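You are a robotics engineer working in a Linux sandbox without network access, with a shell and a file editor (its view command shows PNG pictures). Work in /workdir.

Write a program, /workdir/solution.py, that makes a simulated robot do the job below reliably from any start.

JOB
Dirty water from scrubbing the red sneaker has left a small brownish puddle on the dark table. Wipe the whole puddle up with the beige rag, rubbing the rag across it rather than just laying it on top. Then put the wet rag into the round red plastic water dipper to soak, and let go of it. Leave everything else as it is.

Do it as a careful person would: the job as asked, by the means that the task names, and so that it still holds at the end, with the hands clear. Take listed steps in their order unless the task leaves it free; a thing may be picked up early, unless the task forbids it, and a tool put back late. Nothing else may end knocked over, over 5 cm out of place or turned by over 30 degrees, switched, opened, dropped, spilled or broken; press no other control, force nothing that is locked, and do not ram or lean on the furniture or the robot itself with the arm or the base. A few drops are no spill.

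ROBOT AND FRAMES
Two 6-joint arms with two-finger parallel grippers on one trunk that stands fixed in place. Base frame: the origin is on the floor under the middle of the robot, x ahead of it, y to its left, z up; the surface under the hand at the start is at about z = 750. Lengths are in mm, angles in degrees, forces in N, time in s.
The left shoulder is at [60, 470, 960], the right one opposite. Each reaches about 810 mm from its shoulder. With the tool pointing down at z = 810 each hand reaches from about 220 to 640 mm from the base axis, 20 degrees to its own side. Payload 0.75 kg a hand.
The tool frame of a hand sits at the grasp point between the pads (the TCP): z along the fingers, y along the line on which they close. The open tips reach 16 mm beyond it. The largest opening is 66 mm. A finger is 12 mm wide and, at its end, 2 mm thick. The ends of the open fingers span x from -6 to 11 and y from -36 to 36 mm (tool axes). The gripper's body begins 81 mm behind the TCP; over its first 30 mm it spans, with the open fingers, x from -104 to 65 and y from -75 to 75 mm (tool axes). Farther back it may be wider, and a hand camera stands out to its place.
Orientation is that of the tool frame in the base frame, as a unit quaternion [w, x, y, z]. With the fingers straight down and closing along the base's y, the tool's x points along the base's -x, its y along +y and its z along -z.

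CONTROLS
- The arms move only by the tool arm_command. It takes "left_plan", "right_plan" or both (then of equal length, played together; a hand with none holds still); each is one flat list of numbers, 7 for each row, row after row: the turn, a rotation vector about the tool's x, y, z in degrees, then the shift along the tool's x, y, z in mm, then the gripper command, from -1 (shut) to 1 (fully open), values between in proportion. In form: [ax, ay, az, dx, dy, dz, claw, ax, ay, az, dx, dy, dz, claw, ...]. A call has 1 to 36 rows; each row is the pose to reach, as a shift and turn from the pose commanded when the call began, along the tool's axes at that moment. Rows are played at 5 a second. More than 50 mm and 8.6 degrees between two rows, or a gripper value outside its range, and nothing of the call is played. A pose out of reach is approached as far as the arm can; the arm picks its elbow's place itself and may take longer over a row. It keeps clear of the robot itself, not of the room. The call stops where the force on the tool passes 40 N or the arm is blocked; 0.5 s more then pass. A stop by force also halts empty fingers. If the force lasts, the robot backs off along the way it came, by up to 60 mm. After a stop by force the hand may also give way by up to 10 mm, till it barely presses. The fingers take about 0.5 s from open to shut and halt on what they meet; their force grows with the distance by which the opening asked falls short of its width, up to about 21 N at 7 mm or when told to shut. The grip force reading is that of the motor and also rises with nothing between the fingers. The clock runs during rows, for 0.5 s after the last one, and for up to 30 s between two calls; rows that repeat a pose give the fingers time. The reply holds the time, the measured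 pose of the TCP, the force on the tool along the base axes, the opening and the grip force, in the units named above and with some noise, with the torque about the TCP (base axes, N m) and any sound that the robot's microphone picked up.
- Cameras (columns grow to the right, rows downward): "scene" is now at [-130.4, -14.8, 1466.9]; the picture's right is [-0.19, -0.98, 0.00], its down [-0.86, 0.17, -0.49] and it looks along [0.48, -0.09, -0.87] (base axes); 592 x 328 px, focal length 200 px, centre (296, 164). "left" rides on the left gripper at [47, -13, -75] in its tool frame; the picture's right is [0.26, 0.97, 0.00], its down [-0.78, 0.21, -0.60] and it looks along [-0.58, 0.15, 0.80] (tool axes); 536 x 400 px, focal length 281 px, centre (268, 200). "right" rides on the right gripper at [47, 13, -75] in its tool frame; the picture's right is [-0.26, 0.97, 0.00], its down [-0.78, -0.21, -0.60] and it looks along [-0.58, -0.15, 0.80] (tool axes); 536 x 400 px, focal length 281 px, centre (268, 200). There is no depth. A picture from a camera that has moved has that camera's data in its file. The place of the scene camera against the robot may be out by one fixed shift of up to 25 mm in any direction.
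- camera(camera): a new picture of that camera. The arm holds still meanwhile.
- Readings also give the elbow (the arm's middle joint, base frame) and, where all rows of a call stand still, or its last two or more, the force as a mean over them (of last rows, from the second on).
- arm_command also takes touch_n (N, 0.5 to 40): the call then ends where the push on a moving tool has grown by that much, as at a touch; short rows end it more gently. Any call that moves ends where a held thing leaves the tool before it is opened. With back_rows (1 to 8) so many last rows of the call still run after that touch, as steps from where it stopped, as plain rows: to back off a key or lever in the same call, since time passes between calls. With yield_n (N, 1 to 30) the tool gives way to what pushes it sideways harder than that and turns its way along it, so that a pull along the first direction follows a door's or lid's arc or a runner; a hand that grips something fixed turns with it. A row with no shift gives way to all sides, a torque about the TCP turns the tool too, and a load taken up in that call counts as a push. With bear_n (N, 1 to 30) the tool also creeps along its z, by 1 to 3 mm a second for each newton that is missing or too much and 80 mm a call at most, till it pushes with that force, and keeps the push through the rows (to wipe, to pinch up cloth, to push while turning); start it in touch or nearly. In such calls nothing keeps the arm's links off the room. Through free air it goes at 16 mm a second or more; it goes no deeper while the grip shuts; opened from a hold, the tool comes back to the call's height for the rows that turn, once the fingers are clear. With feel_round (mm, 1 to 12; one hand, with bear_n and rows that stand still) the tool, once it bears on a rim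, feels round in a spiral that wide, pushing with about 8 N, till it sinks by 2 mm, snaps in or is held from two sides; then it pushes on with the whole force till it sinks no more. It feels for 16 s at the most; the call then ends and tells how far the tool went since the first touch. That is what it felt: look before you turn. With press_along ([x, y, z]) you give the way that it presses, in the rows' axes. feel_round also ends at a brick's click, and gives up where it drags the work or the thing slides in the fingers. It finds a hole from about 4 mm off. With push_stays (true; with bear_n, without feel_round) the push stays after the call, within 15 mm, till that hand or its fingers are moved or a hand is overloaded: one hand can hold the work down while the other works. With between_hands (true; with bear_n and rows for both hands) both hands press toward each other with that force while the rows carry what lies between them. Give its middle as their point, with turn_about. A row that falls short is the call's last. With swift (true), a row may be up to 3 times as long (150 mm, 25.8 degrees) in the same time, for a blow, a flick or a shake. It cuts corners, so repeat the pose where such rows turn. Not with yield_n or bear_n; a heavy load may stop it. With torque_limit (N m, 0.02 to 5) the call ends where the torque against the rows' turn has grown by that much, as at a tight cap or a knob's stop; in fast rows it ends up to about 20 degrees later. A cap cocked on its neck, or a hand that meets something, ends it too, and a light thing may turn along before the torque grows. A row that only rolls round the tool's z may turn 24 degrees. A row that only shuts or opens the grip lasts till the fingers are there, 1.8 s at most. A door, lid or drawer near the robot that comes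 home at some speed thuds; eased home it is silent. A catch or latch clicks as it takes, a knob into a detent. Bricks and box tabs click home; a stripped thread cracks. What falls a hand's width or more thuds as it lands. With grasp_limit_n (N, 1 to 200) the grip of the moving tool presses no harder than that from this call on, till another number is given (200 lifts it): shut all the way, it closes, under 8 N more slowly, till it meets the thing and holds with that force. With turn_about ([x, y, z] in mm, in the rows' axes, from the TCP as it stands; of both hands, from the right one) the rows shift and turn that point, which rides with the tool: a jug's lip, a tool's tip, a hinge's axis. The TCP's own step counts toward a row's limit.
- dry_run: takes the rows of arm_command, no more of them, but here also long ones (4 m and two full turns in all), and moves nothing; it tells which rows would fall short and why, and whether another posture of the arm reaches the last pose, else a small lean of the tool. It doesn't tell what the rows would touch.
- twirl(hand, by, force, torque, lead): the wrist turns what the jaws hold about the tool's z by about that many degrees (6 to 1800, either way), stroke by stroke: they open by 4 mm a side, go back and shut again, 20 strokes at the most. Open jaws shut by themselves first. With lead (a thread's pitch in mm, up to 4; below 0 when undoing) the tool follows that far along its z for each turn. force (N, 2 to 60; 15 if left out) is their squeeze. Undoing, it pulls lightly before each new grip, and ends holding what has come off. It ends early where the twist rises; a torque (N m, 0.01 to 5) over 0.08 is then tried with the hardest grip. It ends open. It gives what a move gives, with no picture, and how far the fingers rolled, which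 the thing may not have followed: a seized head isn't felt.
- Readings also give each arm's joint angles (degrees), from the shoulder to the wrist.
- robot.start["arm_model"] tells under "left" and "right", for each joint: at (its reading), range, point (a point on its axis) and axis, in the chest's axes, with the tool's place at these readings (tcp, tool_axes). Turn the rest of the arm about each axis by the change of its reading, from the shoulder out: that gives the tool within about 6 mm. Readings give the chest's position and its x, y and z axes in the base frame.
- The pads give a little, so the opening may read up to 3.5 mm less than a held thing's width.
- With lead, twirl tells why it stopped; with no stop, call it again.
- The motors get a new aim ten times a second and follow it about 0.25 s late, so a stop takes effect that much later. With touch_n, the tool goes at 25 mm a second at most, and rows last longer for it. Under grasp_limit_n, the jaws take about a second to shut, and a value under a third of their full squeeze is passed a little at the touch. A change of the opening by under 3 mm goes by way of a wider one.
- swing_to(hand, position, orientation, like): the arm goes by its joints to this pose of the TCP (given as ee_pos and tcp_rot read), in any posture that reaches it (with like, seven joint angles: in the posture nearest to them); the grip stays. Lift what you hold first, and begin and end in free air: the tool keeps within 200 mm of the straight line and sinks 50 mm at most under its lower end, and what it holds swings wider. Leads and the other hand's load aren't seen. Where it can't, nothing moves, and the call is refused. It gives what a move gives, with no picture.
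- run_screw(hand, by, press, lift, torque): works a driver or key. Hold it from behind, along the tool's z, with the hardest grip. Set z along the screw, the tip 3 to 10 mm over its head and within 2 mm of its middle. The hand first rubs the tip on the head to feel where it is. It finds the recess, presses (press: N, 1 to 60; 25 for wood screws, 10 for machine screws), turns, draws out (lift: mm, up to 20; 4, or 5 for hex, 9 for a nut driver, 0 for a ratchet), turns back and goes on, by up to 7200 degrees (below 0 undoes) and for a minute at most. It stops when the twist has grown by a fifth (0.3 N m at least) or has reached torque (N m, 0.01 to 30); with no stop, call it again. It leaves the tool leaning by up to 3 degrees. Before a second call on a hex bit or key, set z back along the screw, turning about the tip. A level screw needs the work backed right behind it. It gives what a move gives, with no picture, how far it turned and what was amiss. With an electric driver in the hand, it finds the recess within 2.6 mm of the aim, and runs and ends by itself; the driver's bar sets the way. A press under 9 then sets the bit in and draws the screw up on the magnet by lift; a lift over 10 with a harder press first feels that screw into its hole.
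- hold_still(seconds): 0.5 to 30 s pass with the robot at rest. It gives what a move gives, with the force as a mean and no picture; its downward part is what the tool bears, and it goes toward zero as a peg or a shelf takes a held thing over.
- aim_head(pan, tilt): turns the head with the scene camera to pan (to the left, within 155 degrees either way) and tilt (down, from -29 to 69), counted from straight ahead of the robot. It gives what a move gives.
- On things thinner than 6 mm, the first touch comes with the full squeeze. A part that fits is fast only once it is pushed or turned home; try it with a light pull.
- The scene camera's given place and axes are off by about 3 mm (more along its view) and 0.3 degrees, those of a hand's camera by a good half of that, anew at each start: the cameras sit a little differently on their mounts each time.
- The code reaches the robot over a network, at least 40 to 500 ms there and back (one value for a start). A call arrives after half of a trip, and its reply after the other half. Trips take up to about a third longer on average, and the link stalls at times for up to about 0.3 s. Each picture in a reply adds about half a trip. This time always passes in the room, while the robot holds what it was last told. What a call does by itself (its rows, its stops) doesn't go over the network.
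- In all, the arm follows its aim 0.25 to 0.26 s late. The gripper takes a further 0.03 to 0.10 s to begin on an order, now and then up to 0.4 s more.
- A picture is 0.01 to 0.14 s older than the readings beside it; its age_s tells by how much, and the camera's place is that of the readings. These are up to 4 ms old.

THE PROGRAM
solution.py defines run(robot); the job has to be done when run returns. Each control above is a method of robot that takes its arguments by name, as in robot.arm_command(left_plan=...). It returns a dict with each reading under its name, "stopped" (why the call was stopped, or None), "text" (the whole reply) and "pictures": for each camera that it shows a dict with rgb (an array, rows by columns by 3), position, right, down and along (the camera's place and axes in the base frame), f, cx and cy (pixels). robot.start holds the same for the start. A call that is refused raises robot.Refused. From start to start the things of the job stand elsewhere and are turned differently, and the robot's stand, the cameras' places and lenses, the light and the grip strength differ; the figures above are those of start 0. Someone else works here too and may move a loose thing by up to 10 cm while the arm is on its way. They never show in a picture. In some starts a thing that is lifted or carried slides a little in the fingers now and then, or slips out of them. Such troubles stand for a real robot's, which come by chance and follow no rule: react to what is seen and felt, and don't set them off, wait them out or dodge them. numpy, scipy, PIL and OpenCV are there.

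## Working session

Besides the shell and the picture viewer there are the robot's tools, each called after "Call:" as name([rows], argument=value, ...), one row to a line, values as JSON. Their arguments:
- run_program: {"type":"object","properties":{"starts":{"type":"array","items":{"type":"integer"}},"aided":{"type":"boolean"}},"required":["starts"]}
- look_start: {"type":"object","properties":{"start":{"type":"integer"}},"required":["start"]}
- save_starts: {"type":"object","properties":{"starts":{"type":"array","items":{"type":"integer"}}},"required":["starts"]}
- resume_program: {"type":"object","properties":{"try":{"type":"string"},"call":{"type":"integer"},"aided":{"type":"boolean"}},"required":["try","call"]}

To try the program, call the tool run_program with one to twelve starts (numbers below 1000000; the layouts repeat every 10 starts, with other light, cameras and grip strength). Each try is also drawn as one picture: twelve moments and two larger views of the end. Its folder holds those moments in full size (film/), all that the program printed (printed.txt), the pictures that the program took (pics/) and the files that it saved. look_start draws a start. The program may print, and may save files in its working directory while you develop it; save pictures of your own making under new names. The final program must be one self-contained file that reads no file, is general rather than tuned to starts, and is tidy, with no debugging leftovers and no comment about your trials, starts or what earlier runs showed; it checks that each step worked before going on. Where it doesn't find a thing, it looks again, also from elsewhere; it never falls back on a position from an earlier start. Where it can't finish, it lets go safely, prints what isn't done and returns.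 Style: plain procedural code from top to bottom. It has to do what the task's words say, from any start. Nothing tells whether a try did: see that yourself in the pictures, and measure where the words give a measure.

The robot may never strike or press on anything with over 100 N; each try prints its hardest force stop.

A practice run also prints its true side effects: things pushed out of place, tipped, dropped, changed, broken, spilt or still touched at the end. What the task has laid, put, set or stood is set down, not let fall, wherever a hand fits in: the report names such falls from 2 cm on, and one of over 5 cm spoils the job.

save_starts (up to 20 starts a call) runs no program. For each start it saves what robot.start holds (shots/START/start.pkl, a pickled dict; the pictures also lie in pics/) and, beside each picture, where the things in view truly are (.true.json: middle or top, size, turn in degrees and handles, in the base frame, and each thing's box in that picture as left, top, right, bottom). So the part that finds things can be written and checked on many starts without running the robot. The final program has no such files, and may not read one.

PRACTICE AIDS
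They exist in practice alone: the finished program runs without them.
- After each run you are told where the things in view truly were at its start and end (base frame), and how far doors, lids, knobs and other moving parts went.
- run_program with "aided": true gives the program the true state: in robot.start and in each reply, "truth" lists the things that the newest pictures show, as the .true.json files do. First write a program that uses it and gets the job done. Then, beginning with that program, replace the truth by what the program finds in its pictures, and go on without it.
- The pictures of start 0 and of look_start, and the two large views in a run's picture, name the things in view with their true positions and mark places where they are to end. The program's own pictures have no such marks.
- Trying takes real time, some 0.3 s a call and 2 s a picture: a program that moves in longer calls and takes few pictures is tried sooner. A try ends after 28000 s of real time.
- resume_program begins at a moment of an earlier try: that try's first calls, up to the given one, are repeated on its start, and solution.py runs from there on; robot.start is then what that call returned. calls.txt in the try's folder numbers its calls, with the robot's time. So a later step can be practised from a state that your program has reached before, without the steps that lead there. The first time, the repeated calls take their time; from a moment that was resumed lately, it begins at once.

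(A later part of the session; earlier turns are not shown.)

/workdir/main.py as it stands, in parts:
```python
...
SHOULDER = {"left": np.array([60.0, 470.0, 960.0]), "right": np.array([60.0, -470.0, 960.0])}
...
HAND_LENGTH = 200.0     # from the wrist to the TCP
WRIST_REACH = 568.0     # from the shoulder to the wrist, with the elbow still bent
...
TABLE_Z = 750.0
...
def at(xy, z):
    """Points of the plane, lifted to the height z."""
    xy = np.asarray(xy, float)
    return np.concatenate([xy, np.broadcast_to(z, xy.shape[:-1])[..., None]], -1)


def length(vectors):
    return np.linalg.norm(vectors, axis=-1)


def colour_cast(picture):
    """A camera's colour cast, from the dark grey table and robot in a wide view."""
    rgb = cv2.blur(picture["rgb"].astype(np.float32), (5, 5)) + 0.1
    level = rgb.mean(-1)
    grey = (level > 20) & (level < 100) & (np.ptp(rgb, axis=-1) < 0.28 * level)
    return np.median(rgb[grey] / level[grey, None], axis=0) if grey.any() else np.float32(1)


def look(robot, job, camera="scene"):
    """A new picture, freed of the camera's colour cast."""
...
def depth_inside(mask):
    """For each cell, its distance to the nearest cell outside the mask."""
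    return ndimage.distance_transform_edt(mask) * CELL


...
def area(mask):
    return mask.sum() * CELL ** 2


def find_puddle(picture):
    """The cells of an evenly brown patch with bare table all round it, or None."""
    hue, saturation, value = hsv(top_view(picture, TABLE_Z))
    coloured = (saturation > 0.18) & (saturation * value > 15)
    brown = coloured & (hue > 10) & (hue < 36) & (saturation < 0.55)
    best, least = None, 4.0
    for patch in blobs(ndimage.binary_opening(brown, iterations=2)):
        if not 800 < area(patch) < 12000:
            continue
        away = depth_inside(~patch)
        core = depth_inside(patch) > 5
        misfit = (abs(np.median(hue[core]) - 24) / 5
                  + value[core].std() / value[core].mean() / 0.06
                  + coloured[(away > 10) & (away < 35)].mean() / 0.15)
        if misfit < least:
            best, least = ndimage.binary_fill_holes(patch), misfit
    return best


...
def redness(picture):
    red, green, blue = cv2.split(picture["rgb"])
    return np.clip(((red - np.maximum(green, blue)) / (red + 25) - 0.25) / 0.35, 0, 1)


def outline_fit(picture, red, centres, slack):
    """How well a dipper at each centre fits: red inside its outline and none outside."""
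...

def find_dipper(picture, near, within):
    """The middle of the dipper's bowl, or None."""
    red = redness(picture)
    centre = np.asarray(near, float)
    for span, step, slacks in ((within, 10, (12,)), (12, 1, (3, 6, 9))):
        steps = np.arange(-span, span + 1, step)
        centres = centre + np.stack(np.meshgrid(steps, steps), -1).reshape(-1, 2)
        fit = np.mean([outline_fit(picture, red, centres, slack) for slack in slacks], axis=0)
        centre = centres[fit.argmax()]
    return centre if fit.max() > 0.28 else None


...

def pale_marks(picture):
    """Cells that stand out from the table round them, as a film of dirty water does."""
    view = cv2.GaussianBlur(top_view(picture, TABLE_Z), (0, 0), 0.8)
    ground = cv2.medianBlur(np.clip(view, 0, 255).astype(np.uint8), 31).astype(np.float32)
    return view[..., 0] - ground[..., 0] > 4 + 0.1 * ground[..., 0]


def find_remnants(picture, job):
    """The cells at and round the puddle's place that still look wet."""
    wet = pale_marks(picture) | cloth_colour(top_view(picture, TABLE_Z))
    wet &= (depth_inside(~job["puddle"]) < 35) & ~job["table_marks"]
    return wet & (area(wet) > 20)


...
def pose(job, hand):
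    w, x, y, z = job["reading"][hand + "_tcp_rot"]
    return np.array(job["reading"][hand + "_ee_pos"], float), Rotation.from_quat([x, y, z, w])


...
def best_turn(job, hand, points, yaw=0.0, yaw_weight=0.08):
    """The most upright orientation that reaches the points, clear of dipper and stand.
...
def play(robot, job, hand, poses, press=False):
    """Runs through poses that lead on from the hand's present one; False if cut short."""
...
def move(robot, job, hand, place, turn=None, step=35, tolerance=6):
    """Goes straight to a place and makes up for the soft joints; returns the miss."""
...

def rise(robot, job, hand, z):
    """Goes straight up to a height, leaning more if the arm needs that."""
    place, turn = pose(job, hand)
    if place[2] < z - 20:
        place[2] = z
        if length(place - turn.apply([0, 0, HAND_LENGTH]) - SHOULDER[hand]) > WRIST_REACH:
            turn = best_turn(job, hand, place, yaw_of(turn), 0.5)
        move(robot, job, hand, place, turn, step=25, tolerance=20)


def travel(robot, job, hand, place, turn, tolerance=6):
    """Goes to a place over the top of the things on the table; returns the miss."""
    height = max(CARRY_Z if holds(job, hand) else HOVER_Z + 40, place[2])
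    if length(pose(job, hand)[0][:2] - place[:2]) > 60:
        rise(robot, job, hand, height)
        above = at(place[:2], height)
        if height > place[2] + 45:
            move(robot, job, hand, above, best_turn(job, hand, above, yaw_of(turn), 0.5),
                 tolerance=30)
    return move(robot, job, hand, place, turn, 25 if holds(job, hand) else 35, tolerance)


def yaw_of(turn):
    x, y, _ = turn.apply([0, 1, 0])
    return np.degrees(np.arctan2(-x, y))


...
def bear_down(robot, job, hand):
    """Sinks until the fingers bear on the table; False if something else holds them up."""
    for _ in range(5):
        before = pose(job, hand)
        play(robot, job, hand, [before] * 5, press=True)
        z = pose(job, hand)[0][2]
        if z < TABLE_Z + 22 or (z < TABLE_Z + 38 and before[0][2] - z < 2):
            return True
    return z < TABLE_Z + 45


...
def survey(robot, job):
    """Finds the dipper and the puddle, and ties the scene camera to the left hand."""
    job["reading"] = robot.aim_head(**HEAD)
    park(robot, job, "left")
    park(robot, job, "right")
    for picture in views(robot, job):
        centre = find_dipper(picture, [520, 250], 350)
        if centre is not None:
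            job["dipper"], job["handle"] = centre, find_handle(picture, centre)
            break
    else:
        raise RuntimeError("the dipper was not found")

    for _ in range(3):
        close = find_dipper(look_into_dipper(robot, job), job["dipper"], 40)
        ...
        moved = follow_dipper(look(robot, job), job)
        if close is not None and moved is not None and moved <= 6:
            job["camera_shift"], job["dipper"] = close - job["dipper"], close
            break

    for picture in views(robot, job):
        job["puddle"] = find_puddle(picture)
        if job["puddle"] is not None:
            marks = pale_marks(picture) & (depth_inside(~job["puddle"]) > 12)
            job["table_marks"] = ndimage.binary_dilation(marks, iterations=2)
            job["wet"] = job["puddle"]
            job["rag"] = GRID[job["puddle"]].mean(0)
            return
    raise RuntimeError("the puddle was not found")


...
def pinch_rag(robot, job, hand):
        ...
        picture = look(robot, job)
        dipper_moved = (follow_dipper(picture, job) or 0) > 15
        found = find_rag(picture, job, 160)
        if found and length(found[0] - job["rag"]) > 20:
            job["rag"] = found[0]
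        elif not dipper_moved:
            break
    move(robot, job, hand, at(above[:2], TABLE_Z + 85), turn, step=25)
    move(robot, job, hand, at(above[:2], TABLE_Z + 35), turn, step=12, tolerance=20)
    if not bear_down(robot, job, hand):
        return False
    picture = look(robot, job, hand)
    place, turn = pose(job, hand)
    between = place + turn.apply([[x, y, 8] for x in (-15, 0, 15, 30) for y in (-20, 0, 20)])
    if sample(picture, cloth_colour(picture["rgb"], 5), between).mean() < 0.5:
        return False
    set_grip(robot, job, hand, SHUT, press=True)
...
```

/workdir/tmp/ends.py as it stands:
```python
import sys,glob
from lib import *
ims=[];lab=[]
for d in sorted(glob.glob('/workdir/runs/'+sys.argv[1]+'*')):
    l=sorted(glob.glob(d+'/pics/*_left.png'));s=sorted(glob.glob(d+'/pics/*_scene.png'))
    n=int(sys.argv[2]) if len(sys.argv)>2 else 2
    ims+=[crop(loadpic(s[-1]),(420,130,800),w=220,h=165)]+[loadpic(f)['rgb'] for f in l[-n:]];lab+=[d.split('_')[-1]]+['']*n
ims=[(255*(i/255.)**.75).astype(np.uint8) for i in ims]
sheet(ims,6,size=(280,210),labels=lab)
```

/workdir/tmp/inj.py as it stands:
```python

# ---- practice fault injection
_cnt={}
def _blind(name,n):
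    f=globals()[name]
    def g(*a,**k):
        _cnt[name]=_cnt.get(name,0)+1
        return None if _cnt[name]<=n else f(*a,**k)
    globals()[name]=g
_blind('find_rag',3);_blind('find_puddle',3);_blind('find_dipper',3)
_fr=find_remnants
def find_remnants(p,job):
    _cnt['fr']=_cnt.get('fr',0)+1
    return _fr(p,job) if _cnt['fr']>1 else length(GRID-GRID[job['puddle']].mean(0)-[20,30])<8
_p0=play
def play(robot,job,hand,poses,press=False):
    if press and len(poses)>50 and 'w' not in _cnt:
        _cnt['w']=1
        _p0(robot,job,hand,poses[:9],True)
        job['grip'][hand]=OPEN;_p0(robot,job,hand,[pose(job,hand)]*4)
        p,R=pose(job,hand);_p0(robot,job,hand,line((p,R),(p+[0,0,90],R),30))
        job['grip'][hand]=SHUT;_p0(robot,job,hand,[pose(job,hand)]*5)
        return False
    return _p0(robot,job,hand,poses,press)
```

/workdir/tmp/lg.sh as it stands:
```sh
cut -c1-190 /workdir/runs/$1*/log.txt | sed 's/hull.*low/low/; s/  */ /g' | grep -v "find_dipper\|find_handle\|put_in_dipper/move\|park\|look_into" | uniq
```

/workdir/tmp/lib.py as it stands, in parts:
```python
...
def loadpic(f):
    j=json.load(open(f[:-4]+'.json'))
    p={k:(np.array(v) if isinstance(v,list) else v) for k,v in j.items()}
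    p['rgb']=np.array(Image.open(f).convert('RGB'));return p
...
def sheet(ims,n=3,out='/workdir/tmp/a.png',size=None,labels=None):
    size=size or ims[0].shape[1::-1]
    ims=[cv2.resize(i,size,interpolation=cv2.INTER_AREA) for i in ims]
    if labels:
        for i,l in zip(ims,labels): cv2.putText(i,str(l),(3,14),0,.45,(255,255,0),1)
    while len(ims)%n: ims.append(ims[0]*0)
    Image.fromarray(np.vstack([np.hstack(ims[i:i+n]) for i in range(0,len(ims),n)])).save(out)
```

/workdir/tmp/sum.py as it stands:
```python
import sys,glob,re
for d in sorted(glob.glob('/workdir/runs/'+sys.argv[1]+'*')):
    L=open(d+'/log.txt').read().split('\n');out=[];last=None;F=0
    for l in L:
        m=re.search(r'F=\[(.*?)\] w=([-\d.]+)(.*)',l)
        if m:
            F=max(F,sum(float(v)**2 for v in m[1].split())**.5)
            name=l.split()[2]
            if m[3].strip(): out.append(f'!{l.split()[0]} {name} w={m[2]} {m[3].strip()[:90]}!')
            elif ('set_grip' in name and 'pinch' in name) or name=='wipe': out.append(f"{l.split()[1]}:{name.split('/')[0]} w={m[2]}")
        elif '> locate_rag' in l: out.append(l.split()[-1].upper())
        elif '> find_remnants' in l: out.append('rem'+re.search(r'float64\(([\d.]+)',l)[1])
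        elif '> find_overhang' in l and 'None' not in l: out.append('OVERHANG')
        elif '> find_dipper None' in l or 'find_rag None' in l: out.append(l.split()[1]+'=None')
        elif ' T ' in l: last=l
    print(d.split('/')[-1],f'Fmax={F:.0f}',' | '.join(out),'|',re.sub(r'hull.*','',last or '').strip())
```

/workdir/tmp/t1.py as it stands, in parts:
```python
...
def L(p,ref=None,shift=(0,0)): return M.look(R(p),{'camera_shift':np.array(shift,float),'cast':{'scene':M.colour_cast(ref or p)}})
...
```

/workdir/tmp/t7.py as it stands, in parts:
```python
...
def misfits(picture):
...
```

Call:
run_program(starts=[13,15,10], aided=true)

```text
start 13: the program ran to its end; ended at 427 s after 322 calls; force stops 6, the hardest at 57 N; side effects: none; picture: runs/021_start13/film.png
truly, at the start (base frame, mm): beige rag middle [342.0, -122.0, 767.0], its own corners [[364.0, -101.0, 752.0], [438.0, -111.0, 760.0], [262.0, -225.0, 759.0], [295.0, -59.0, 753.0]], 41% lying open; red water dipper middle [517.0, 350.0, 812.0], turned 0.0 degrees; black-bristled shoe brush middle [481.0, -80.0, 768.0], turned -108.0 degrees; brass wire brush middle [472.0, -251.0, 760.0], turned -83.0 degrees; black detail brush middle [495.0, -274.0, 760.0], turned -85.0 degrees; right red sneaker middle [435.0, -346.0, 801.0], turned -41.0 degrees
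truly, at the end (base frame, mm): beige rag middle [492.0, -158.0, 775.0], its own corners [[486.0, -117.0, 769.0], [504.0, -212.0, 761.0], [454.0, -159.0, 753.0], [480.0, -54.0, 752.0]], 29% lying open; red water dipper middle [517.0, 350.0, 812.0], turned 0.0 degrees; soap pump middle [399.0, -598.0, 912.0], slid to -0.0 (shut 0.0, open 10.0); pump top middle [398.0, -594.0, 823.0], turned -90.0 degrees; right red sneaker middle [435.0, -346.0, 801.0], turned -41.0 degrees; blue scrubbing brush middle [289.0, -503.0, 765.0], turned -111.0 degrees; soap pump bottle middle [398.0, -594.0, 813.0], turned -90.0 degrees; white cleaner spray button middle [492.0, -589.0, 856.0], slid to -0.0 (shut 0.0, open 4.0); clear spray cap middle [492.0, -589.0, 848.0], turned -90.0 degrees; white spray cap middle [489.0, -632.0, 867.0], turned -102.0 degrees; white cleaner spray middle [492.0, -589.0, 798.0], turned -90.0 degrees; brass wire brush middle [465.0, -253.0, 760.0], turned -75.0 degrees; black detail brush middle [488.0, -277.0, 755.0], turned -82.0 degrees; waterproofing spray can middle [489.0, -632.0, 805.0], turned -102.0 degrees
truly, parts that move: soap pump slides from 0 (shut) to 10 (open) mm: -0 at the start, -0 to -0 on the way, -0 at the end; white cleaner spray button slides from 0 (shut) to 4 (open) mm: -0 at the start, -0 to -0 on the way, -0 at the end
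Not done: the puddle is not wholly wiped up.
Not done: the rag is not soaking in the dipper as asked (too many attempts failed).
shift [11.  3.] wipes 0

start 15: the program ran to its end; ended at 249 s after 144 calls; force stops 1, the hardest at 40 N; side effects: none; picture: runs/021_start15/film.png
truly, at the start (base frame, mm): beige rag middle [292.0, -222.0, 767.0], its own corners [[314.0, -201.0, 752.0], [388.0, -211.0, 760.0], [212.0, -325.0, 759.0], [245.0, -159.0, 753.0]], 41% lying open; red water dipper middle [391.0, 271.0, 812.0], turned -147.0 degrees; black-bristled shoe brush middle [431.0, -181.0, 768.0], turned -108.0 degrees; brass wire brush middle [422.0, -351.0, 760.0], turned -83.0 degrees; black detail brush middle [445.0, -374.0, 760.0], turned -85.0 degrees; left black boot middle [626.0, -197.0, 835.0], turned 1.0 degrees
truly, at the end (base frame, mm): beige rag middle [455.0, 320.0, 789.0], its own corners [[460.0, 294.0, 773.0], [482.0, 263.0, 761.0], [488.0, 324.0, 764.0], [405.0, 346.0, 757.0]], 18% lying open; red water dipper middle [391.0, 271.0, 812.0], turned -147.0 degrees; right red sneaker middle [385.0, -447.0, 801.0], turned -41.0 degrees; soap pump middle [349.0, -698.0, 912.0], slid to -0.0 (shut 0.0, open 10.0); pump top middle [348.0, -694.0, 823.0], turned -90.0 degrees; blue scrubbing brush middle [239.0, -603.0, 765.0], turned -111.0 degrees; brass wire brush middle [422.0, -351.0, 760.0], turned -83.0 degrees; black detail brush middle [445.0, -374.0, 760.0], turned -85.0 degrees; blue-bristled block brush middle [508.0, -367.0, 767.0], turned 170.0 degrees; clear spray cap middle [442.0, -689.0, 848.0], turned -90.0 degrees; black polish lid middle [460.0, 660.0, 764.0], turned -80.0 degrees; soap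 pump bottle middle [348.0, -694.0, 813.0], turned -90.0 degrees; inner lace end middle [547.0, -508.0, 783.0]; black-bristled shoe brush middle [431.0, -181.0, 768.0], turned -108.0 degrees; boot lace end middle [597.0, -341.0, 818.0]; white spray cap middle [439.0, -732.0, 867.0], turned -102.0 degrees
truly, parts that move: soap pump slides from 0 (shut) to 10 (open) mm: -0 at the start, -0 to -0 on the way, -0 at the end
Done: the puddle is wiped up and the rag is in the dipper.
shift [26.  5.] wipes 2

start 10: the program ran to its end; ended at 272 s after 162 calls; force stops 0; side effects: none; picture: runs/021_start10/film.png
truly, at the start (base frame, mm): beige rag middle [342.0, -172.0, 767.0], its own corners [[364.0, -151.0, 752.0], [438.0, -161.0, 760.0], [262.0, -275.0, 759.0], [295.0, -109.0, 753.0]], 41% lying open; red water dipper middle [428.0, 327.0, 812.0], turned -179.0 degrees; black-bristled shoe brush middle [481.0, -130.0, 768.0], turned -108.0 degrees; brass wire brush middle [472.0, -301.0, 760.0], turned -83.0 degrees
truly, at the end (base frame, mm): beige rag middle [379.0, 53.0, 771.0], its own corners [[430.0, 54.0, 753.0], [368.0, -3.0, 759.0], [310.0, 28.0, 759.0], [375.0, 74.0, 753.0]], 27% lying open; red water dipper middle [428.0, 327.0, 812.0], turned -179.0 degrees; right red sneaker middle [435.0, -396.0, 801.0], turned -41.0 degrees; soap pump middle [399.0, -648.0, 912.0], slid to -0.0 (shut 0.0, open 10.0); pump top middle [398.0, -644.0, 823.0], turned -90.0 degrees; blue scrubbing brush middle [289.0, -553.0, 765.0], turned -111.0 degrees; soap pump bottle middle [398.0, -644.0, 813.0], turned -90.0 degrees; brass wire brush middle [472.0, -301.0, 760.0], turned -83.0 degrees; black detail brush middle [495.0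, -324.0, 760.0], turned -85.0 degrees; white spray cap middle [489.0, -682.0, 867.0], turned -102.0 degrees; white cleaner spray middle [492.0, -639.0, 798.0], turned -90.0 degrees
truly, parts that move: soap pump slides from 0 (shut) to 10 (open) mm: -0 at the start, -0 to -0 on the way, -0 at the end; white cleaner spray button slides from 0 (shut) to 4 (open) mm: -0 at the start, -0 to -0 on the way, -0 at the end
Not done: the puddle is not wholly wiped up.
Not done: the rag is not soaking in the dipper as asked (wet marks stay on the table).
shift [11. 23.] wipes 5
```

```bash
cd /workdir/tmp && python sum.py 018; for s in 10 13 15; do grep "find_puddle\|find_rag\|find_remn" ../runs/018_start$s/log.txt | sed 's/np.float64//;s/array//g;s/  */ /g' | tr '\n' ' '; echo;  grep "find_dipper\|find_handle" ../runs/018_start$s/log.txt | head -12| sed 's/  */ /g' | tr '\n' ' '; echo; done; python ends.py 018 2
```

```text
grep: ../runs/018_start10/log.txt: No such file or directory
grep: ../runs/018_start10/log.txt: No such file or directory
grep: ../runs/018_start13/log.txt: No such file or directory
grep: ../runs/018_start13/log.txt: No such file or directory
grep: ../runs/018_start15/log.txt: No such file or directory
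grep: ../runs/018_start15/log.txt: No such file or directory
Traceback (most recent call last):
  File "/workdir/tmp/ends.py", line 9, in <module>
    sheet(ims,6,size=(280,210),labels=lab)
    ~~~~~^^^^^^^^^^^^^^^^^^^^^^^^^^^^^^^^^
  File "/workdir/tmp/lib.py", line 26, in sheet
    Image.fromarray(np.vstack([np.hstack(ims[i:i+n]) for i in range(0,len(ims),n)])).save(out)
                    ~~~~~~~~~^^^^^^^^^^^^^^^^^^^^^^^^^^^^^^^^^^^^^^^^^^^^^^^^^^^^^^
ValueError: need at least one array to concatenate
```

```bash
cd /workdir/tmp && python sum.py 021 | cut -c1-1500; for s in 10 13 15; do echo "== $s"; grep "find_puddle\|find_rag\|find_remn" ../runs/021_start$s/log.txt | sed 's/np.float64//;s/array//g;s/  */ /g;s/ > find_//;s/[()]//g;s/\.[0-9]*//g' | head -30 | tr '\n' ' '; echo;  grep "find_dipper\|find_handle" ../runs/021_start$s/log.txt | head -12| sed 's/  */ /g;s/ > find_//' | tr '\n' ' '; echo; done
```

```text
021_start10 Fmax=30 find_dipper=None | find_dipper=None | find_dipper=None | find_dipper=None | find_dipper=None | find_rag=None | find_rag=None | find_rag=None | TABLE | r:slide_rag_over w=8.5 | TABLE | l:pinch_rag w=4.8 | l:wipe w=0.1 | TABLE | l:pinch_rag w=8.6 | l:wipe w=7.7 | rem200.0 | l:wipe w=4.1 | rem43.75 | l:wipe w=4.5 | rem31.25 | l:wipe w=4.4 | rem37.5 | l:wipe w=4.3 | rem62.5 | T left [379.0, 53.0, 771.0] top 813.0
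021_start13 Fmax=38 find_dipper=None | find_dipper=None | find_dipper=None | find_dipper=None | find_rag=None | find_rag=None | find_rag=None | TABLE | r:slide_rag_over w=8.2 | TABLE | l:pinch_rag w=9.7 | TABLE | TABLE | r:slide_rag_over w=7.9 | TABLE | l:pinch_rag w=16.1 | find_dipper=None | TABLE | r:slide_rag_over w=12.8 | TABLE | l:pinch_rag w=10.6 | TABLE | !303.1 slide_rag_over/pinch_rag/move w=66.2 stopped in row 5 (right hand): the force on the tool passed its limit at 40 N (the reading! | !307.4 slide_rag_over/pinch_rag/move w=66.2 stopped in row 3 (right hand): the force on the tool passed its limit at 57 N (the reading! | TABLE | !331.9 slide_rag_over/pinch_rag/move w=66.2 stopped in row 3 (right hand): the force on the tool passed its limit at 42 N (the reading! | TABLE | !353.5 slide_rag_over/pinch_rag/move w=66.2 stopped in row 3 (right hand): the force on the tool passed its limit at 50 N (the reading! | TABLE | !376.8 slide_rag_over/pinch_rag/move w=66.2 stopped in row 3 (right hand): the force on the tool passed its limit at 45 N (the reading! | TABLE | !400.1 slide_rag_over/pinch_rag/move w=66.2 stopped in row 3 (right hand): the force on the tool passed its limit at 46 N (the reading! | T left [492.0, -158.0, 775.0] top 807.0
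021_start15 Fmax=31 find_dipper=None | find_dipper=None | find_dipper=None | find_dipper=None | find_rag=None | find_rag=None | find_rag=None | TABLE | r:slide_rag_over w=9.9 | TABLE | l:pinch_rag w=9.1 | !111.5 wipe/set_down_beside_puddle/travel/rise/move w=8.5 stopped in row 2 (left hand): the force on the tool passed its limit at 40 N (the readings! | l:wipe w=0.2 | TABLE | l:pinch_rag w=14.8 | l:wipe w=14.0 | rem200.0 | l:wipe w=13.5 | rem0.0 | DIPPER | T left [455.0, 320.0, 789.0] top 828.0
== 10
puddle None puddle None puddle None puddle [288, 51], 3575 rag None rag None rag None rag [ 325, -210], 24375 rag [ 332, -170], 27693 rag [ 332, -170], 28293 rag [ 292, -115], 29250 rag [ 290, -115], 25056 rag [288, 82], 27706 rag [288, 82], 27687 remnants 200, [309, 81] remnants 43, [227, 32] remnants 31, [226, 30] remnants 37, [227, 32] remnants 62, [227, 33] 
dipper None dipper None dipper None dipper None dipper [606. 357.] handle -150 dipper None dipper [486. 312.] handle 180 dipper [497. 335.] dipper [485. 311.] handle 180 
== 13
puddle None puddle None puddle None puddle [ 582, -278], 2862 rag None rag None rag None rag [ 302, -160], 21756 rag [ 338, -132], 27912 rag [ 338, -132], 27762 rag [ 310, -110], 28625 rag [ 305, -110], 24362 rag [ 462, -158], 30893 rag [ 462, -158], 30700 rag [ 460, -160], 30531 rag [ 460, -160], 30250 rag [402, -78], 24493 rag [402, -75], 23537 rag [ 490, -145], 20762 rag [ 490, -145], 20650 rag [375, -70], 22381 rag [375, -70], 22287 rag [ 505, -165], 24881 rag [ 505, -165], 24581 rag [ 508, -160], 24381 rag [ 508, -160], 24262 rag [ 508, -158], 24112 rag [ 508, -158], 23962 rag [ 508, -158], 23987 rag [ 508, -158], 23787 
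dipper None dipper None dipper None dipper None dipper [469. 327.] handle 0 dipper [457. 349.] dipper [442. 342.] handle 0 dipper [453. 345.] dipper [442. 342.] handle 0 
== 15
puddle None puddle None puddle None puddle [257, 44], 1368 rag None rag None rag None rag [ 272, -225], 24975 rag [ 292, -225], 26212 rag [ 302, -132], 29256 rag [ 290, -122], 23087 rag [292, 78], 20312 rag [292, 78], 20462 remnants 200, [277, 74] remnants 0, '' 
dipper None dipper None dipper None dipper None dipper [438. 302.] handle -135 dipper [457. 307.] dipper [429. 304.] handle -145 dipper [455. 309.] dipper [429. 304.] handle -145 
```

```bash
cd /workdir/tmp && grep -A7 "^ *111.5" ../runs/021_start15/log.txt | cut -c1-330 | sed 's/  */ /g'; cat > t8.py <<'EOF'
from t7 import *
ims=[];lab=[]
for s in (10,13,15):
    d=f'/workdir/runs/021_start{s}'
    cast={k:M.colour_cast(loadpic(d+f'/pics/000_{k}.png')) for k in('scene','left','right')}
    fs=[f for f in sorted(glob.glob(d+'/pics/*.png')) if '/000_' not in f][:13]
    for f in fs:
        cam=f.split('_')[-1][:-4];p=loadpic(f);raw=p['rgb'];p['rgb']=raw.astype(np.float32)/cast[cam]
        red=M.redness(p);c=M.find_dipper(p,[520,250],350)
        fit=0 if c is None else np.mean([M.outline_fit(p,red,c[None],k) for k in(3,6,9)])
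        if cam!='scene' or f in fs[:3]:print(s,f.split('/')[-1],np.round([m[0] for m in misfits(p)[:3]],1),c,round(fit,2))
        if cam=='right' and len(ims)<(s>10)+(s>13)+1: ims.append(raw);lab.append(s)
sheet(ims,3,size=(400,300),labels=lab)
EOF
python t8.py
```

```text
 111.5 l wipe/set_down_beside_puddle/travel/rise/move n=2 aim=[ 309 -140 1100] p=[ 310 -143 1084] yaw=-60 lean=43 F=[-5 11 -6] w=8.5 stopped in row 2 (left hand): the force on the tool passed its limit at 40 N (the readings are from after the stop); the commanded pose is now the measured one 
 113.2 l wipe/set_down_beside_puddle/travel/move n=4 aim=[ 364 -46 1100] p=[ 364 -51 1083] yaw=-60 lean=35 F=[ 14 -26 8] w=8.5 
 116.3 l wipe/set_down_beside_puddle/travel/move n=12 aim=[364 -46 795] p=[368 -47 818] yaw=-60 lean=12 F=[-13 23 2] w=8.4 
 117.3 l wipe/set_down_beside_puddle/travel/move n=1 aim=[364 -46 795] p=[366 -46 797] yaw=-60 lean=10 F=[-12 21 3] w=8.4 
 119.1 l wipe/set_down_beside_puddle/bear_down n=5 aim=[366 -46 797] p=[367 -48 786] yaw=-60 lean=10 F=[-4 8 7] w=8.4 
 120.9 l wipe/set_down_beside_puddle/bear_down n=5 aim=[367 -48 786] p=[367 -49 784] yaw=-60 lean=10 F=[-5 6 8] w=8.4 
 122.7 l wipe/set_down_beside_puddle/bear_down n=5 aim=[367 -49 784] p=[367 -49 783] yaw=-60 lean=10 F=[-4 9 10] w=8.4 
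 131.8 l wipe n=87 aim=[215 2 783] p=[253 90 848] yaw=-90 lean=6 F=[ 0 -3 -7] w=0.2 
10 005_scene.png [0.6 6.  7.1] [485. 311.] 0.67
10 007_scene.png [0.6 3.  4.9] [483. 313.] 0.72
10 010_scene.png [0.6 5.8 6.5] [489. 313.] 0.66
10 013_right.png [0.5 4.  6.4] None 0
10 017_left.png [0.5 5.9] [606. 357.] 0.33
10 021_left.png [] [495. 344.] 0.4
10 026_left.png [] [497. 335.] 0.65
10 039_right.png [0.5 4.1 6.2] None 0
13 005_scene.png [0.8 5.1 6.8] [442. 342.] 0.77
13 007_scene.png [0.8 2.7 4.6] [444. 344.] 0.81
13 010_scene.png [0.7 5.6 6.7] [443. 342.] 0.78
13 013_right.png [4.2 8. ] None 0
13 017_left.png [0.5] [469. 327.] 0.41
13 021_left.png [] [457. 349.] 0.69
13 026_left.png [] [458. 349.] 0.47
13 039_right.png [3.9] None 0
15 005_scene.png [0.7 3.5 3.7] [429. 304.] 0.76
15 007_scene.png [0.6 4.9 6.7] [427. 304.] 0.79
15 010_scene.png [0.6 4.9 7. ] [431. 305.] 0.76
15 013_right.png [0.4 4.6] None 0
15 017_left.png [0.5 5.7] [438. 302.] 0.57
15 021_left.png [] [457. 307.] 0.5
15 027_left.png [] [455. 309.] 0.66
15 040_right.png [0.5 4.7] None 0
```

View /workdir/tmp/a.png

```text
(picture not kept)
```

```bash
cd /workdir && diff main.py tmp/main_v7.py && echo same && python - <<'EOF'
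s=open('main.py').read()
def rep(a,b,n=1):
    global s
    assert s.count(a)==n,(a,s.count(a))
    s=s.replace(a,b)
# the puddle: a good fit, wholly in view
rep('best, least = None, 4.0','best, least = None, 2.0')
rep('''        core = depth_inside(patch) > 5
''','''        if value[away < 20].min() == 0:     # cut off by the picture's edge
            continue
        core = depth_inside(patch) > 5
''')
# the dipper: a good fit when it is first looked for
rep('def find_dipper(picture, near, within):','def find_dipper(picture, near, within, least_fit=0.28):')
rep('return centre if fit.max() > 0.28 else None','return centre if fit.max() > least_fit else None')
rep('find_dipper(picture, [520, 250], 350)','find_dipper(picture, [520, 250], 350, least_fit=0.42)')
# the table's own marks
rep('''def pale_marks(picture):''','''def pale_marks(picture, contrast=1.0):''')
rep('> 4 + 0.1 * ground[..., 0]','> contrast * (4 + 0.1 * ground[..., 0])')
rep('''            marks = pale_marks(picture) & (depth_inside(~job["puddle"]) > 12)
''','''            marks = pale_marks(look(robot, job), 0.7) & (depth_inside(~job["puddle"]) > 16)
''')
rep('''    """The cells at and round the puddle's place that still look wet."""''','''    """The cells at and round the puddle's place that still look wet.

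    A speck that outlasts repeated rubbing belongs to the table."""''')
rep('return wet & (area(wet) > 20)','return wet & (area(wet) > (20 if job["wipes"] < 3 else 150))')
# rising at full stretch
old=s[s.index('def rise('):s.index('def travel(')]
rep(old,'''def overreach(hand, place, turn):
    return max(length(place - turn.apply([0, 0, HAND_LENGTH]) - SHOULDER[hand]) - WRIST_REACH, 0)


def rise(robot, job, hand, z):
    """Goes up to a height, leaning more and drawing in if the arm needs that."""
    place, turn = pose(job, hand)
    if place[2] < z - 20:
        place[2] = z
        if overreach(hand, place, turn):
            turn = best_turn(job, hand, place, yaw_of(turn), 0.5)
            inward = (SHOULDER[hand] - place)[:2]
            place[:2] += overreach(hand, place, turn) * inward / length(inward)
        move(robot, job, hand, place, turn, step=25, tolerance=20)


''')
# feel the way down onto the rag
rep('at(above[:2], TABLE_Z + 35), turn, step=12, tolerance=20)','at(above[:2], TABLE_Z + 58), turn, step=12, tolerance=30)')
rep('''    for _ in range(5):
        before = pose(job, hand)
        play(robot, job, hand, [before] * 5, press=True)''','''    for _ in range(7):
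        before = pose(job, hand)
        play(robot, job, hand, [before] * 6, press=True)''')
open('main.py','w').write(s)
EOF
cd tmp; python t7.py "list(range(20))+list(range(100,160))" | awk '/no /{print} END{print NR}'; cat > t9.py <<'EOF'
from t7 import *
import re
for d in sorted(glob.glob('/workdir/runs/017*'))+sorted(glob.glob('/workdir/runs/006*')):
    fs=sorted(glob.glob(d+'/pics/*scene.png'));ref=loadpic(fs[0])
    sh=[float(v) for v in re.search(r'shift \[(.*?)\]',open(d+'/printed.txt').read())[1].split()]
    p=L(loadpic(fs[3]),ref,sh);P=M.find_puddle(p);away=M.depth_inside(~P)
    c=M.find_dipper(p,[520,250],350,.42);fit=np.mean([M.outline_fit(p,M.redness(p),c[None],k) for k in(3,6,9)])
    marks=ndimage.binary_dilation(M.pale_marks(p,.7)&(away>16),iterations=2)
    e=L(loadpic(fs[-1]),ref,sh)
    print(d[-7:],round(fit,2),'masked',M.area(marks&(away<35)),'end',[M.area(M.pale_marks(e,k)&(away<35)&~marks) for k in(1,.7,.5)])
EOF
python t9.py
```

```text
same
80
start20 0.67 masked 231.25 end [np.float64(0.0), np.float64(0.0), np.float64(443.75)]
start21 0.79 masked 150.0 end [np.float64(0.0), np.float64(0.0), np.float64(606.25)]
start22 0.75 masked 212.5 end [np.float64(0.0), np.float64(0.0), np.float64(250.0)]
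start23 0.75 masked 318.75 end [np.float64(0.0), np.float64(50.0), np.float64(525.0)]
start24 0.65 masked 356.25 end [np.float64(0.0), np.float64(0.0), np.float64(212.5)]
start25 0.73 masked 406.25 end [np.float64(0.0), np.float64(31.25), np.float64(412.5)]
start26 0.78 masked 0.0 end [np.float64(0.0), np.float64(0.0), np.float64(256.25)]
start27 0.75 masked 243.75 end [np.float64(0.0), np.float64(0.0), np.float64(356.25)]
start28 0.61 masked 231.25 end [np.float64(0.0), np.float64(0.0), np.float64(418.75)]
start29 0.69 masked 325.0 end [np.float64(0.0), np.float64(0.0), np.float64(243.75)]
_start0 0.64 masked 231.25 end [np.float64(0.0), np.float64(0.0), np.float64(368.75)]
_start1 0.79 masked 0.0 end [np.float64(0.0), np.float64(68.75), np.float64(843.75)]
_start3 0.76 masked 206.25 end [np.float64(0.0), np.float64(0.0), np.float64(250.0)]
_start4 0.65 masked 356.25 end [np.float64(0.0), np.float64(0.0), np.float64(443.75)]
_start6 0.78 masked 231.25 end [np.float64(0.0), np.float64(0.0), np.float64(393.75)]
_start7 0.77 masked 375.0 end [np.float64(0.0), np.float64(0.0), np.float64(481.25)]
_start8 0.7 masked 375.0 end [np.float64(0.0), np.float64(0.0), np.float64(312.5)]
_start9 0.7 masked 318.75 end [np.float64(0.0), np.float64(6.25), np.float64(368.75)]
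```

```bash
cd /workdir && cp main.py tmp/main_v8.py && cat main.py tmp/inj.py tmp/dbg.py > solution.py
```

```text
(no output)
```

Call:
run_program(starts=[13,15,10], aided=true)

```text
start 13: the program ran to its end; ended at 231 s after 153 calls; force stops 0; side effects: none; picture: runs/022_start13/film.png
truly, at the start (base frame, mm): beige rag middle [342.0, -122.0, 767.0], its own corners [[364.0, -101.0, 752.0], [438.0, -111.0, 760.0], [262.0, -225.0, 759.0], [295.0, -59.0, 753.0]], 41% lying open; red water dipper middle [517.0, 350.0, 812.0], turned 0.0 degrees; black-bristled shoe brush middle [481.0, -80.0, 768.0], turned -108.0 degrees; brass wire brush middle [472.0, -251.0, 760.0], turned -83.0 degrees; black detail brush middle [495.0, -274.0, 760.0], turned -85.0 degrees; right red sneaker middle [435.0, -346.0, 801.0], turned -41.0 degrees
truly, at the end (base frame, mm): beige rag middle [454.0, 350.0, 792.0], its own corners [[481.0, 367.0, 757.0], [430.0, 314.0, 826.0], [391.0, 367.0, 771.0], [448.0, 370.0, 756.0]], 18% lying open; red water dipper middle [517.0, 350.0, 812.0], turned 0.0 degrees; soap pump middle [399.0, -598.0, 912.0], slid to -0.0 (shut 0.0, open 10.0); pump top middle [398.0, -594.0, 823.0], turned -90.0 degrees; right red sneaker middle [435.0, -346.0, 801.0], turned -41.0 degrees; blue scrubbing brush middle [289.0, -503.0, 765.0], turned -111.0 degrees; soap pump bottle middle [398.0, -594.0, 813.0], turned -90.0 degrees; clear spray cap middle [492.0, -589.0, 848.0], turned -90.0 degrees; white spray cap middle [489.0, -632.0, 867.0], turned -102.0 degrees; white cleaner spray middle [492.0, -589.0, 798.0], turned -90.0 degrees; brass wire brush middle [472.0, -251.0, 760.0], turned -83.0 degrees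; black detail brush middle [495.0, -274.0, 760.0], turned -85.0 degrees; waterproofing spray can middle [489.0, -632.0, 805.0], turned -102.0 degrees
truly, parts that move: soap pump slides from 0 (shut) to 10 (open) mm: -0 at the start, -0 to -0 on the way, -0 at the end; white cleaner spray button slides from 0 (shut) to 4 (open) mm: -0 at the start, -0 to -0 on the way, -0 at the end
Done: the puddle is wiped up and the rag is in the dipper.
shift [11.  4.] wipes 2

start 15: the program ran to its end; ended at 241 s after 149 calls; force stops 0; side effects: none; picture: runs/022_start15/film.png
truly, at the start (base frame, mm): beige rag middle [292.0, -222.0, 767.0], its own corners [[314.0, -201.0, 752.0], [388.0, -211.0, 760.0], [212.0, -325.0, 759.0], [245.0, -159.0, 753.0]], 41% lying open; red water dipper middle [391.0, 271.0, 812.0], turned -147.0 degrees; black-bristled shoe brush middle [431.0, -181.0, 768.0], turned -108.0 degrees; brass wire brush middle [422.0, -351.0, 760.0], turned -83.0 degrees; black detail brush middle [445.0, -374.0, 760.0], turned -85.0 degrees; left black boot middle [626.0, -197.0, 835.0], turned 1.0 degrees
truly, at the end (base frame, mm): beige rag middle [447.0, 323.0, 791.0], its own corners [[457.0, 324.0, 802.0], [423.0, 292.0, 757.0], [389.0, 322.0, 789.0], [492.0, 349.0, 769.0]], 15% lying open; red water dipper middle [391.0, 271.0, 812.0], turned -147.0 degrees; right red sneaker middle [385.0, -447.0, 801.0], turned -41.0 degrees; soap pump middle [349.0, -698.0, 912.0], slid to -0.0 (shut 0.0, open 10.0); pump top middle [348.0, -694.0, 823.0], turned -90.0 degrees; blue scrubbing brush middle [239.0, -603.0, 765.0], turned -111.0 degrees; brass wire brush middle [422.0, -351.0, 760.0], turned -83.0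 degrees; black detail brush middle [445.0, -374.0, 760.0], turned -85.0 degrees; blue-bristled block brush middle [508.0, -367.0, 767.0], turned 170.0 degrees; clear spray cap middle [442.0, -689.0, 848.0], turned -90.0 degrees; black polish lid middle [460.0, 660.0, 764.0], turned -80.0 degrees; soap pump bottle middle [348.0, -694.0, 813.0], turned -90.0 degrees; inner lace end middle [547.0, -508.0, 783.0]; black-bristled shoe brush middle [431.0, -181.0, 768.0], turned -108.0 degrees; white spray cap middle [439.0, -732.0, 867.0], turned -102.0 degrees; boot lace end middle [597.0, -341.0, 818.0]
truly, parts that move: soap pump slides from 0 (shut) to 10 (open) mm: -0 at the start, -0 to -0 on the way, -0 at the end
Done: the puddle is wiped up and the rag is in the dipper.
shift [27.  5.] wipes 2

start 10: the program ran to its end; ended at 229 s after 149 calls; force stops 0; side effects: none; picture: runs/022_start10/film.png
truly, at the start (base frame, mm): beige rag middle [342.0, -172.0, 767.0], its own corners [[364.0, -151.0, 752.0], [438.0, -161.0, 760.0], [262.0, -275.0, 759.0], [295.0, -109.0, 753.0]], 41% lying open; red water dipper middle [428.0, 327.0, 812.0], turned -179.0 degrees; black-bristled shoe brush middle [481.0, -130.0, 768.0], turned -108.0 degrees; brass wire brush middle [472.0, -301.0, 760.0], turned -83.0 degrees
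truly, at the end (base frame, mm): beige rag middle [504.0, 327.0, 789.0], its own corners [[539.0, 367.0, 757.0], [529.0, 302.0, 757.0], [445.0, 318.0, 767.0], [441.0, 343.0, 756.0]], 18% lying open; red water dipper middle [428.0, 327.0, 812.0], turned -179.0 degrees; right red sneaker middle [435.0, -396.0, 801.0], turned -41.0 degrees; soap pump middle [399.0, -648.0, 912.0], slid to -0.0 (shut 0.0, open 10.0); pump top middle [398.0, -644.0, 823.0], turned -90.0 degrees; blue scrubbing brush middle [289.0, -553.0, 765.0], turned -111.0 degrees; soap pump bottle middle [398.0, -644.0, 813.0], turned -90.0 degrees; clear spray cap middle [492.0, -639.0, 848.0], turned -90.0 degrees; brass wire brush middle [472.0, -301.0, 760.0], turned -83.0 degrees; black detail brush middle [495.0, -324.0, 760.0], turned -85.0 degrees; white spray cap middle [489.0, -682.0, 867.0], turned -102.0 degrees; white cleaner spray middle [492.0, -639.0, 798.0], turned -90.0 degrees; blue-bristled block brush middle [558.0, -317.0, 767.0], turned 170.0 degrees
truly, parts that move: soap pump slides from 0 (shut) to 10 (open) mm: -0 at the start, -0 to -0 on the way, -0 at the end; white cleaner spray button slides from 0 (shut) to 4 (open) mm: -0 at the start, -0 to -0 on the way, -0 at the end
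Done: the puddle is wiped up and the rag is in the dipper.
shift [12. 23.] wipes 2
```

```bash
cd /workdir/tmp && R=$(ls ../runs | tail -1 | cut -c1-3); echo $R; python sum.py $R | sed 's/find_dipper=None | //g;s/find_rag=None | //g' | cut -c1-900; for s in 10 13 15; do grep "find_puddle" ../runs/${R}_start$s/log.txt | sed 's/np.float64//;s/array//g;s/  */ /g;s/ > find_//;s/[()]//g;s/\.[0-9]*//g' | tr '\n' ' '; echo; done; python ends.py $R 2
```

```text
022
022_start10 Fmax=26 TABLE | r:slide_rag_over w=8.8 | TABLE | l:pinch_rag w=5.6 | l:wipe w=0.0 | TABLE | l:pinch_rag w=4.3 | l:wipe w=4.2 | rem200.0 | l:wipe w=4.6 | rem0.0 | DIPPER | T left [504.0, 327.0, 789.0] top 842.0
022_start13 Fmax=28 TABLE | r:slide_rag_over w=8.4 | TABLE | l:pinch_rag w=9.6 | l:wipe w=0.0 | TABLE | l:pinch_rag w=8.6 | l:wipe w=8.5 | rem200.0 | l:wipe w=8.5 | rem0.0 | DIPPER | T left [454.0, 350.0, 792.0] top 840.0
022_start15 Fmax=29 TABLE | r:slide_rag_over w=8.2 | TABLE | l:pinch_rag w=6.7 | l:wipe w=0.3 | TABLE | l:pinch_rag w=15.8 | l:wipe w=13.2 | rem218.75 | l:wipe w=10.0 | rem0.0 | DIPPER | T left [447.0, 323.0, 791.0] top 850.0
puddle None puddle None puddle None puddle None puddle [328, 119], 4956 
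puddle None puddle None puddle None puddle None puddle [310, 131], 4762 
puddle None puddle None puddle None puddle None puddle [245, 40], 5075 
```

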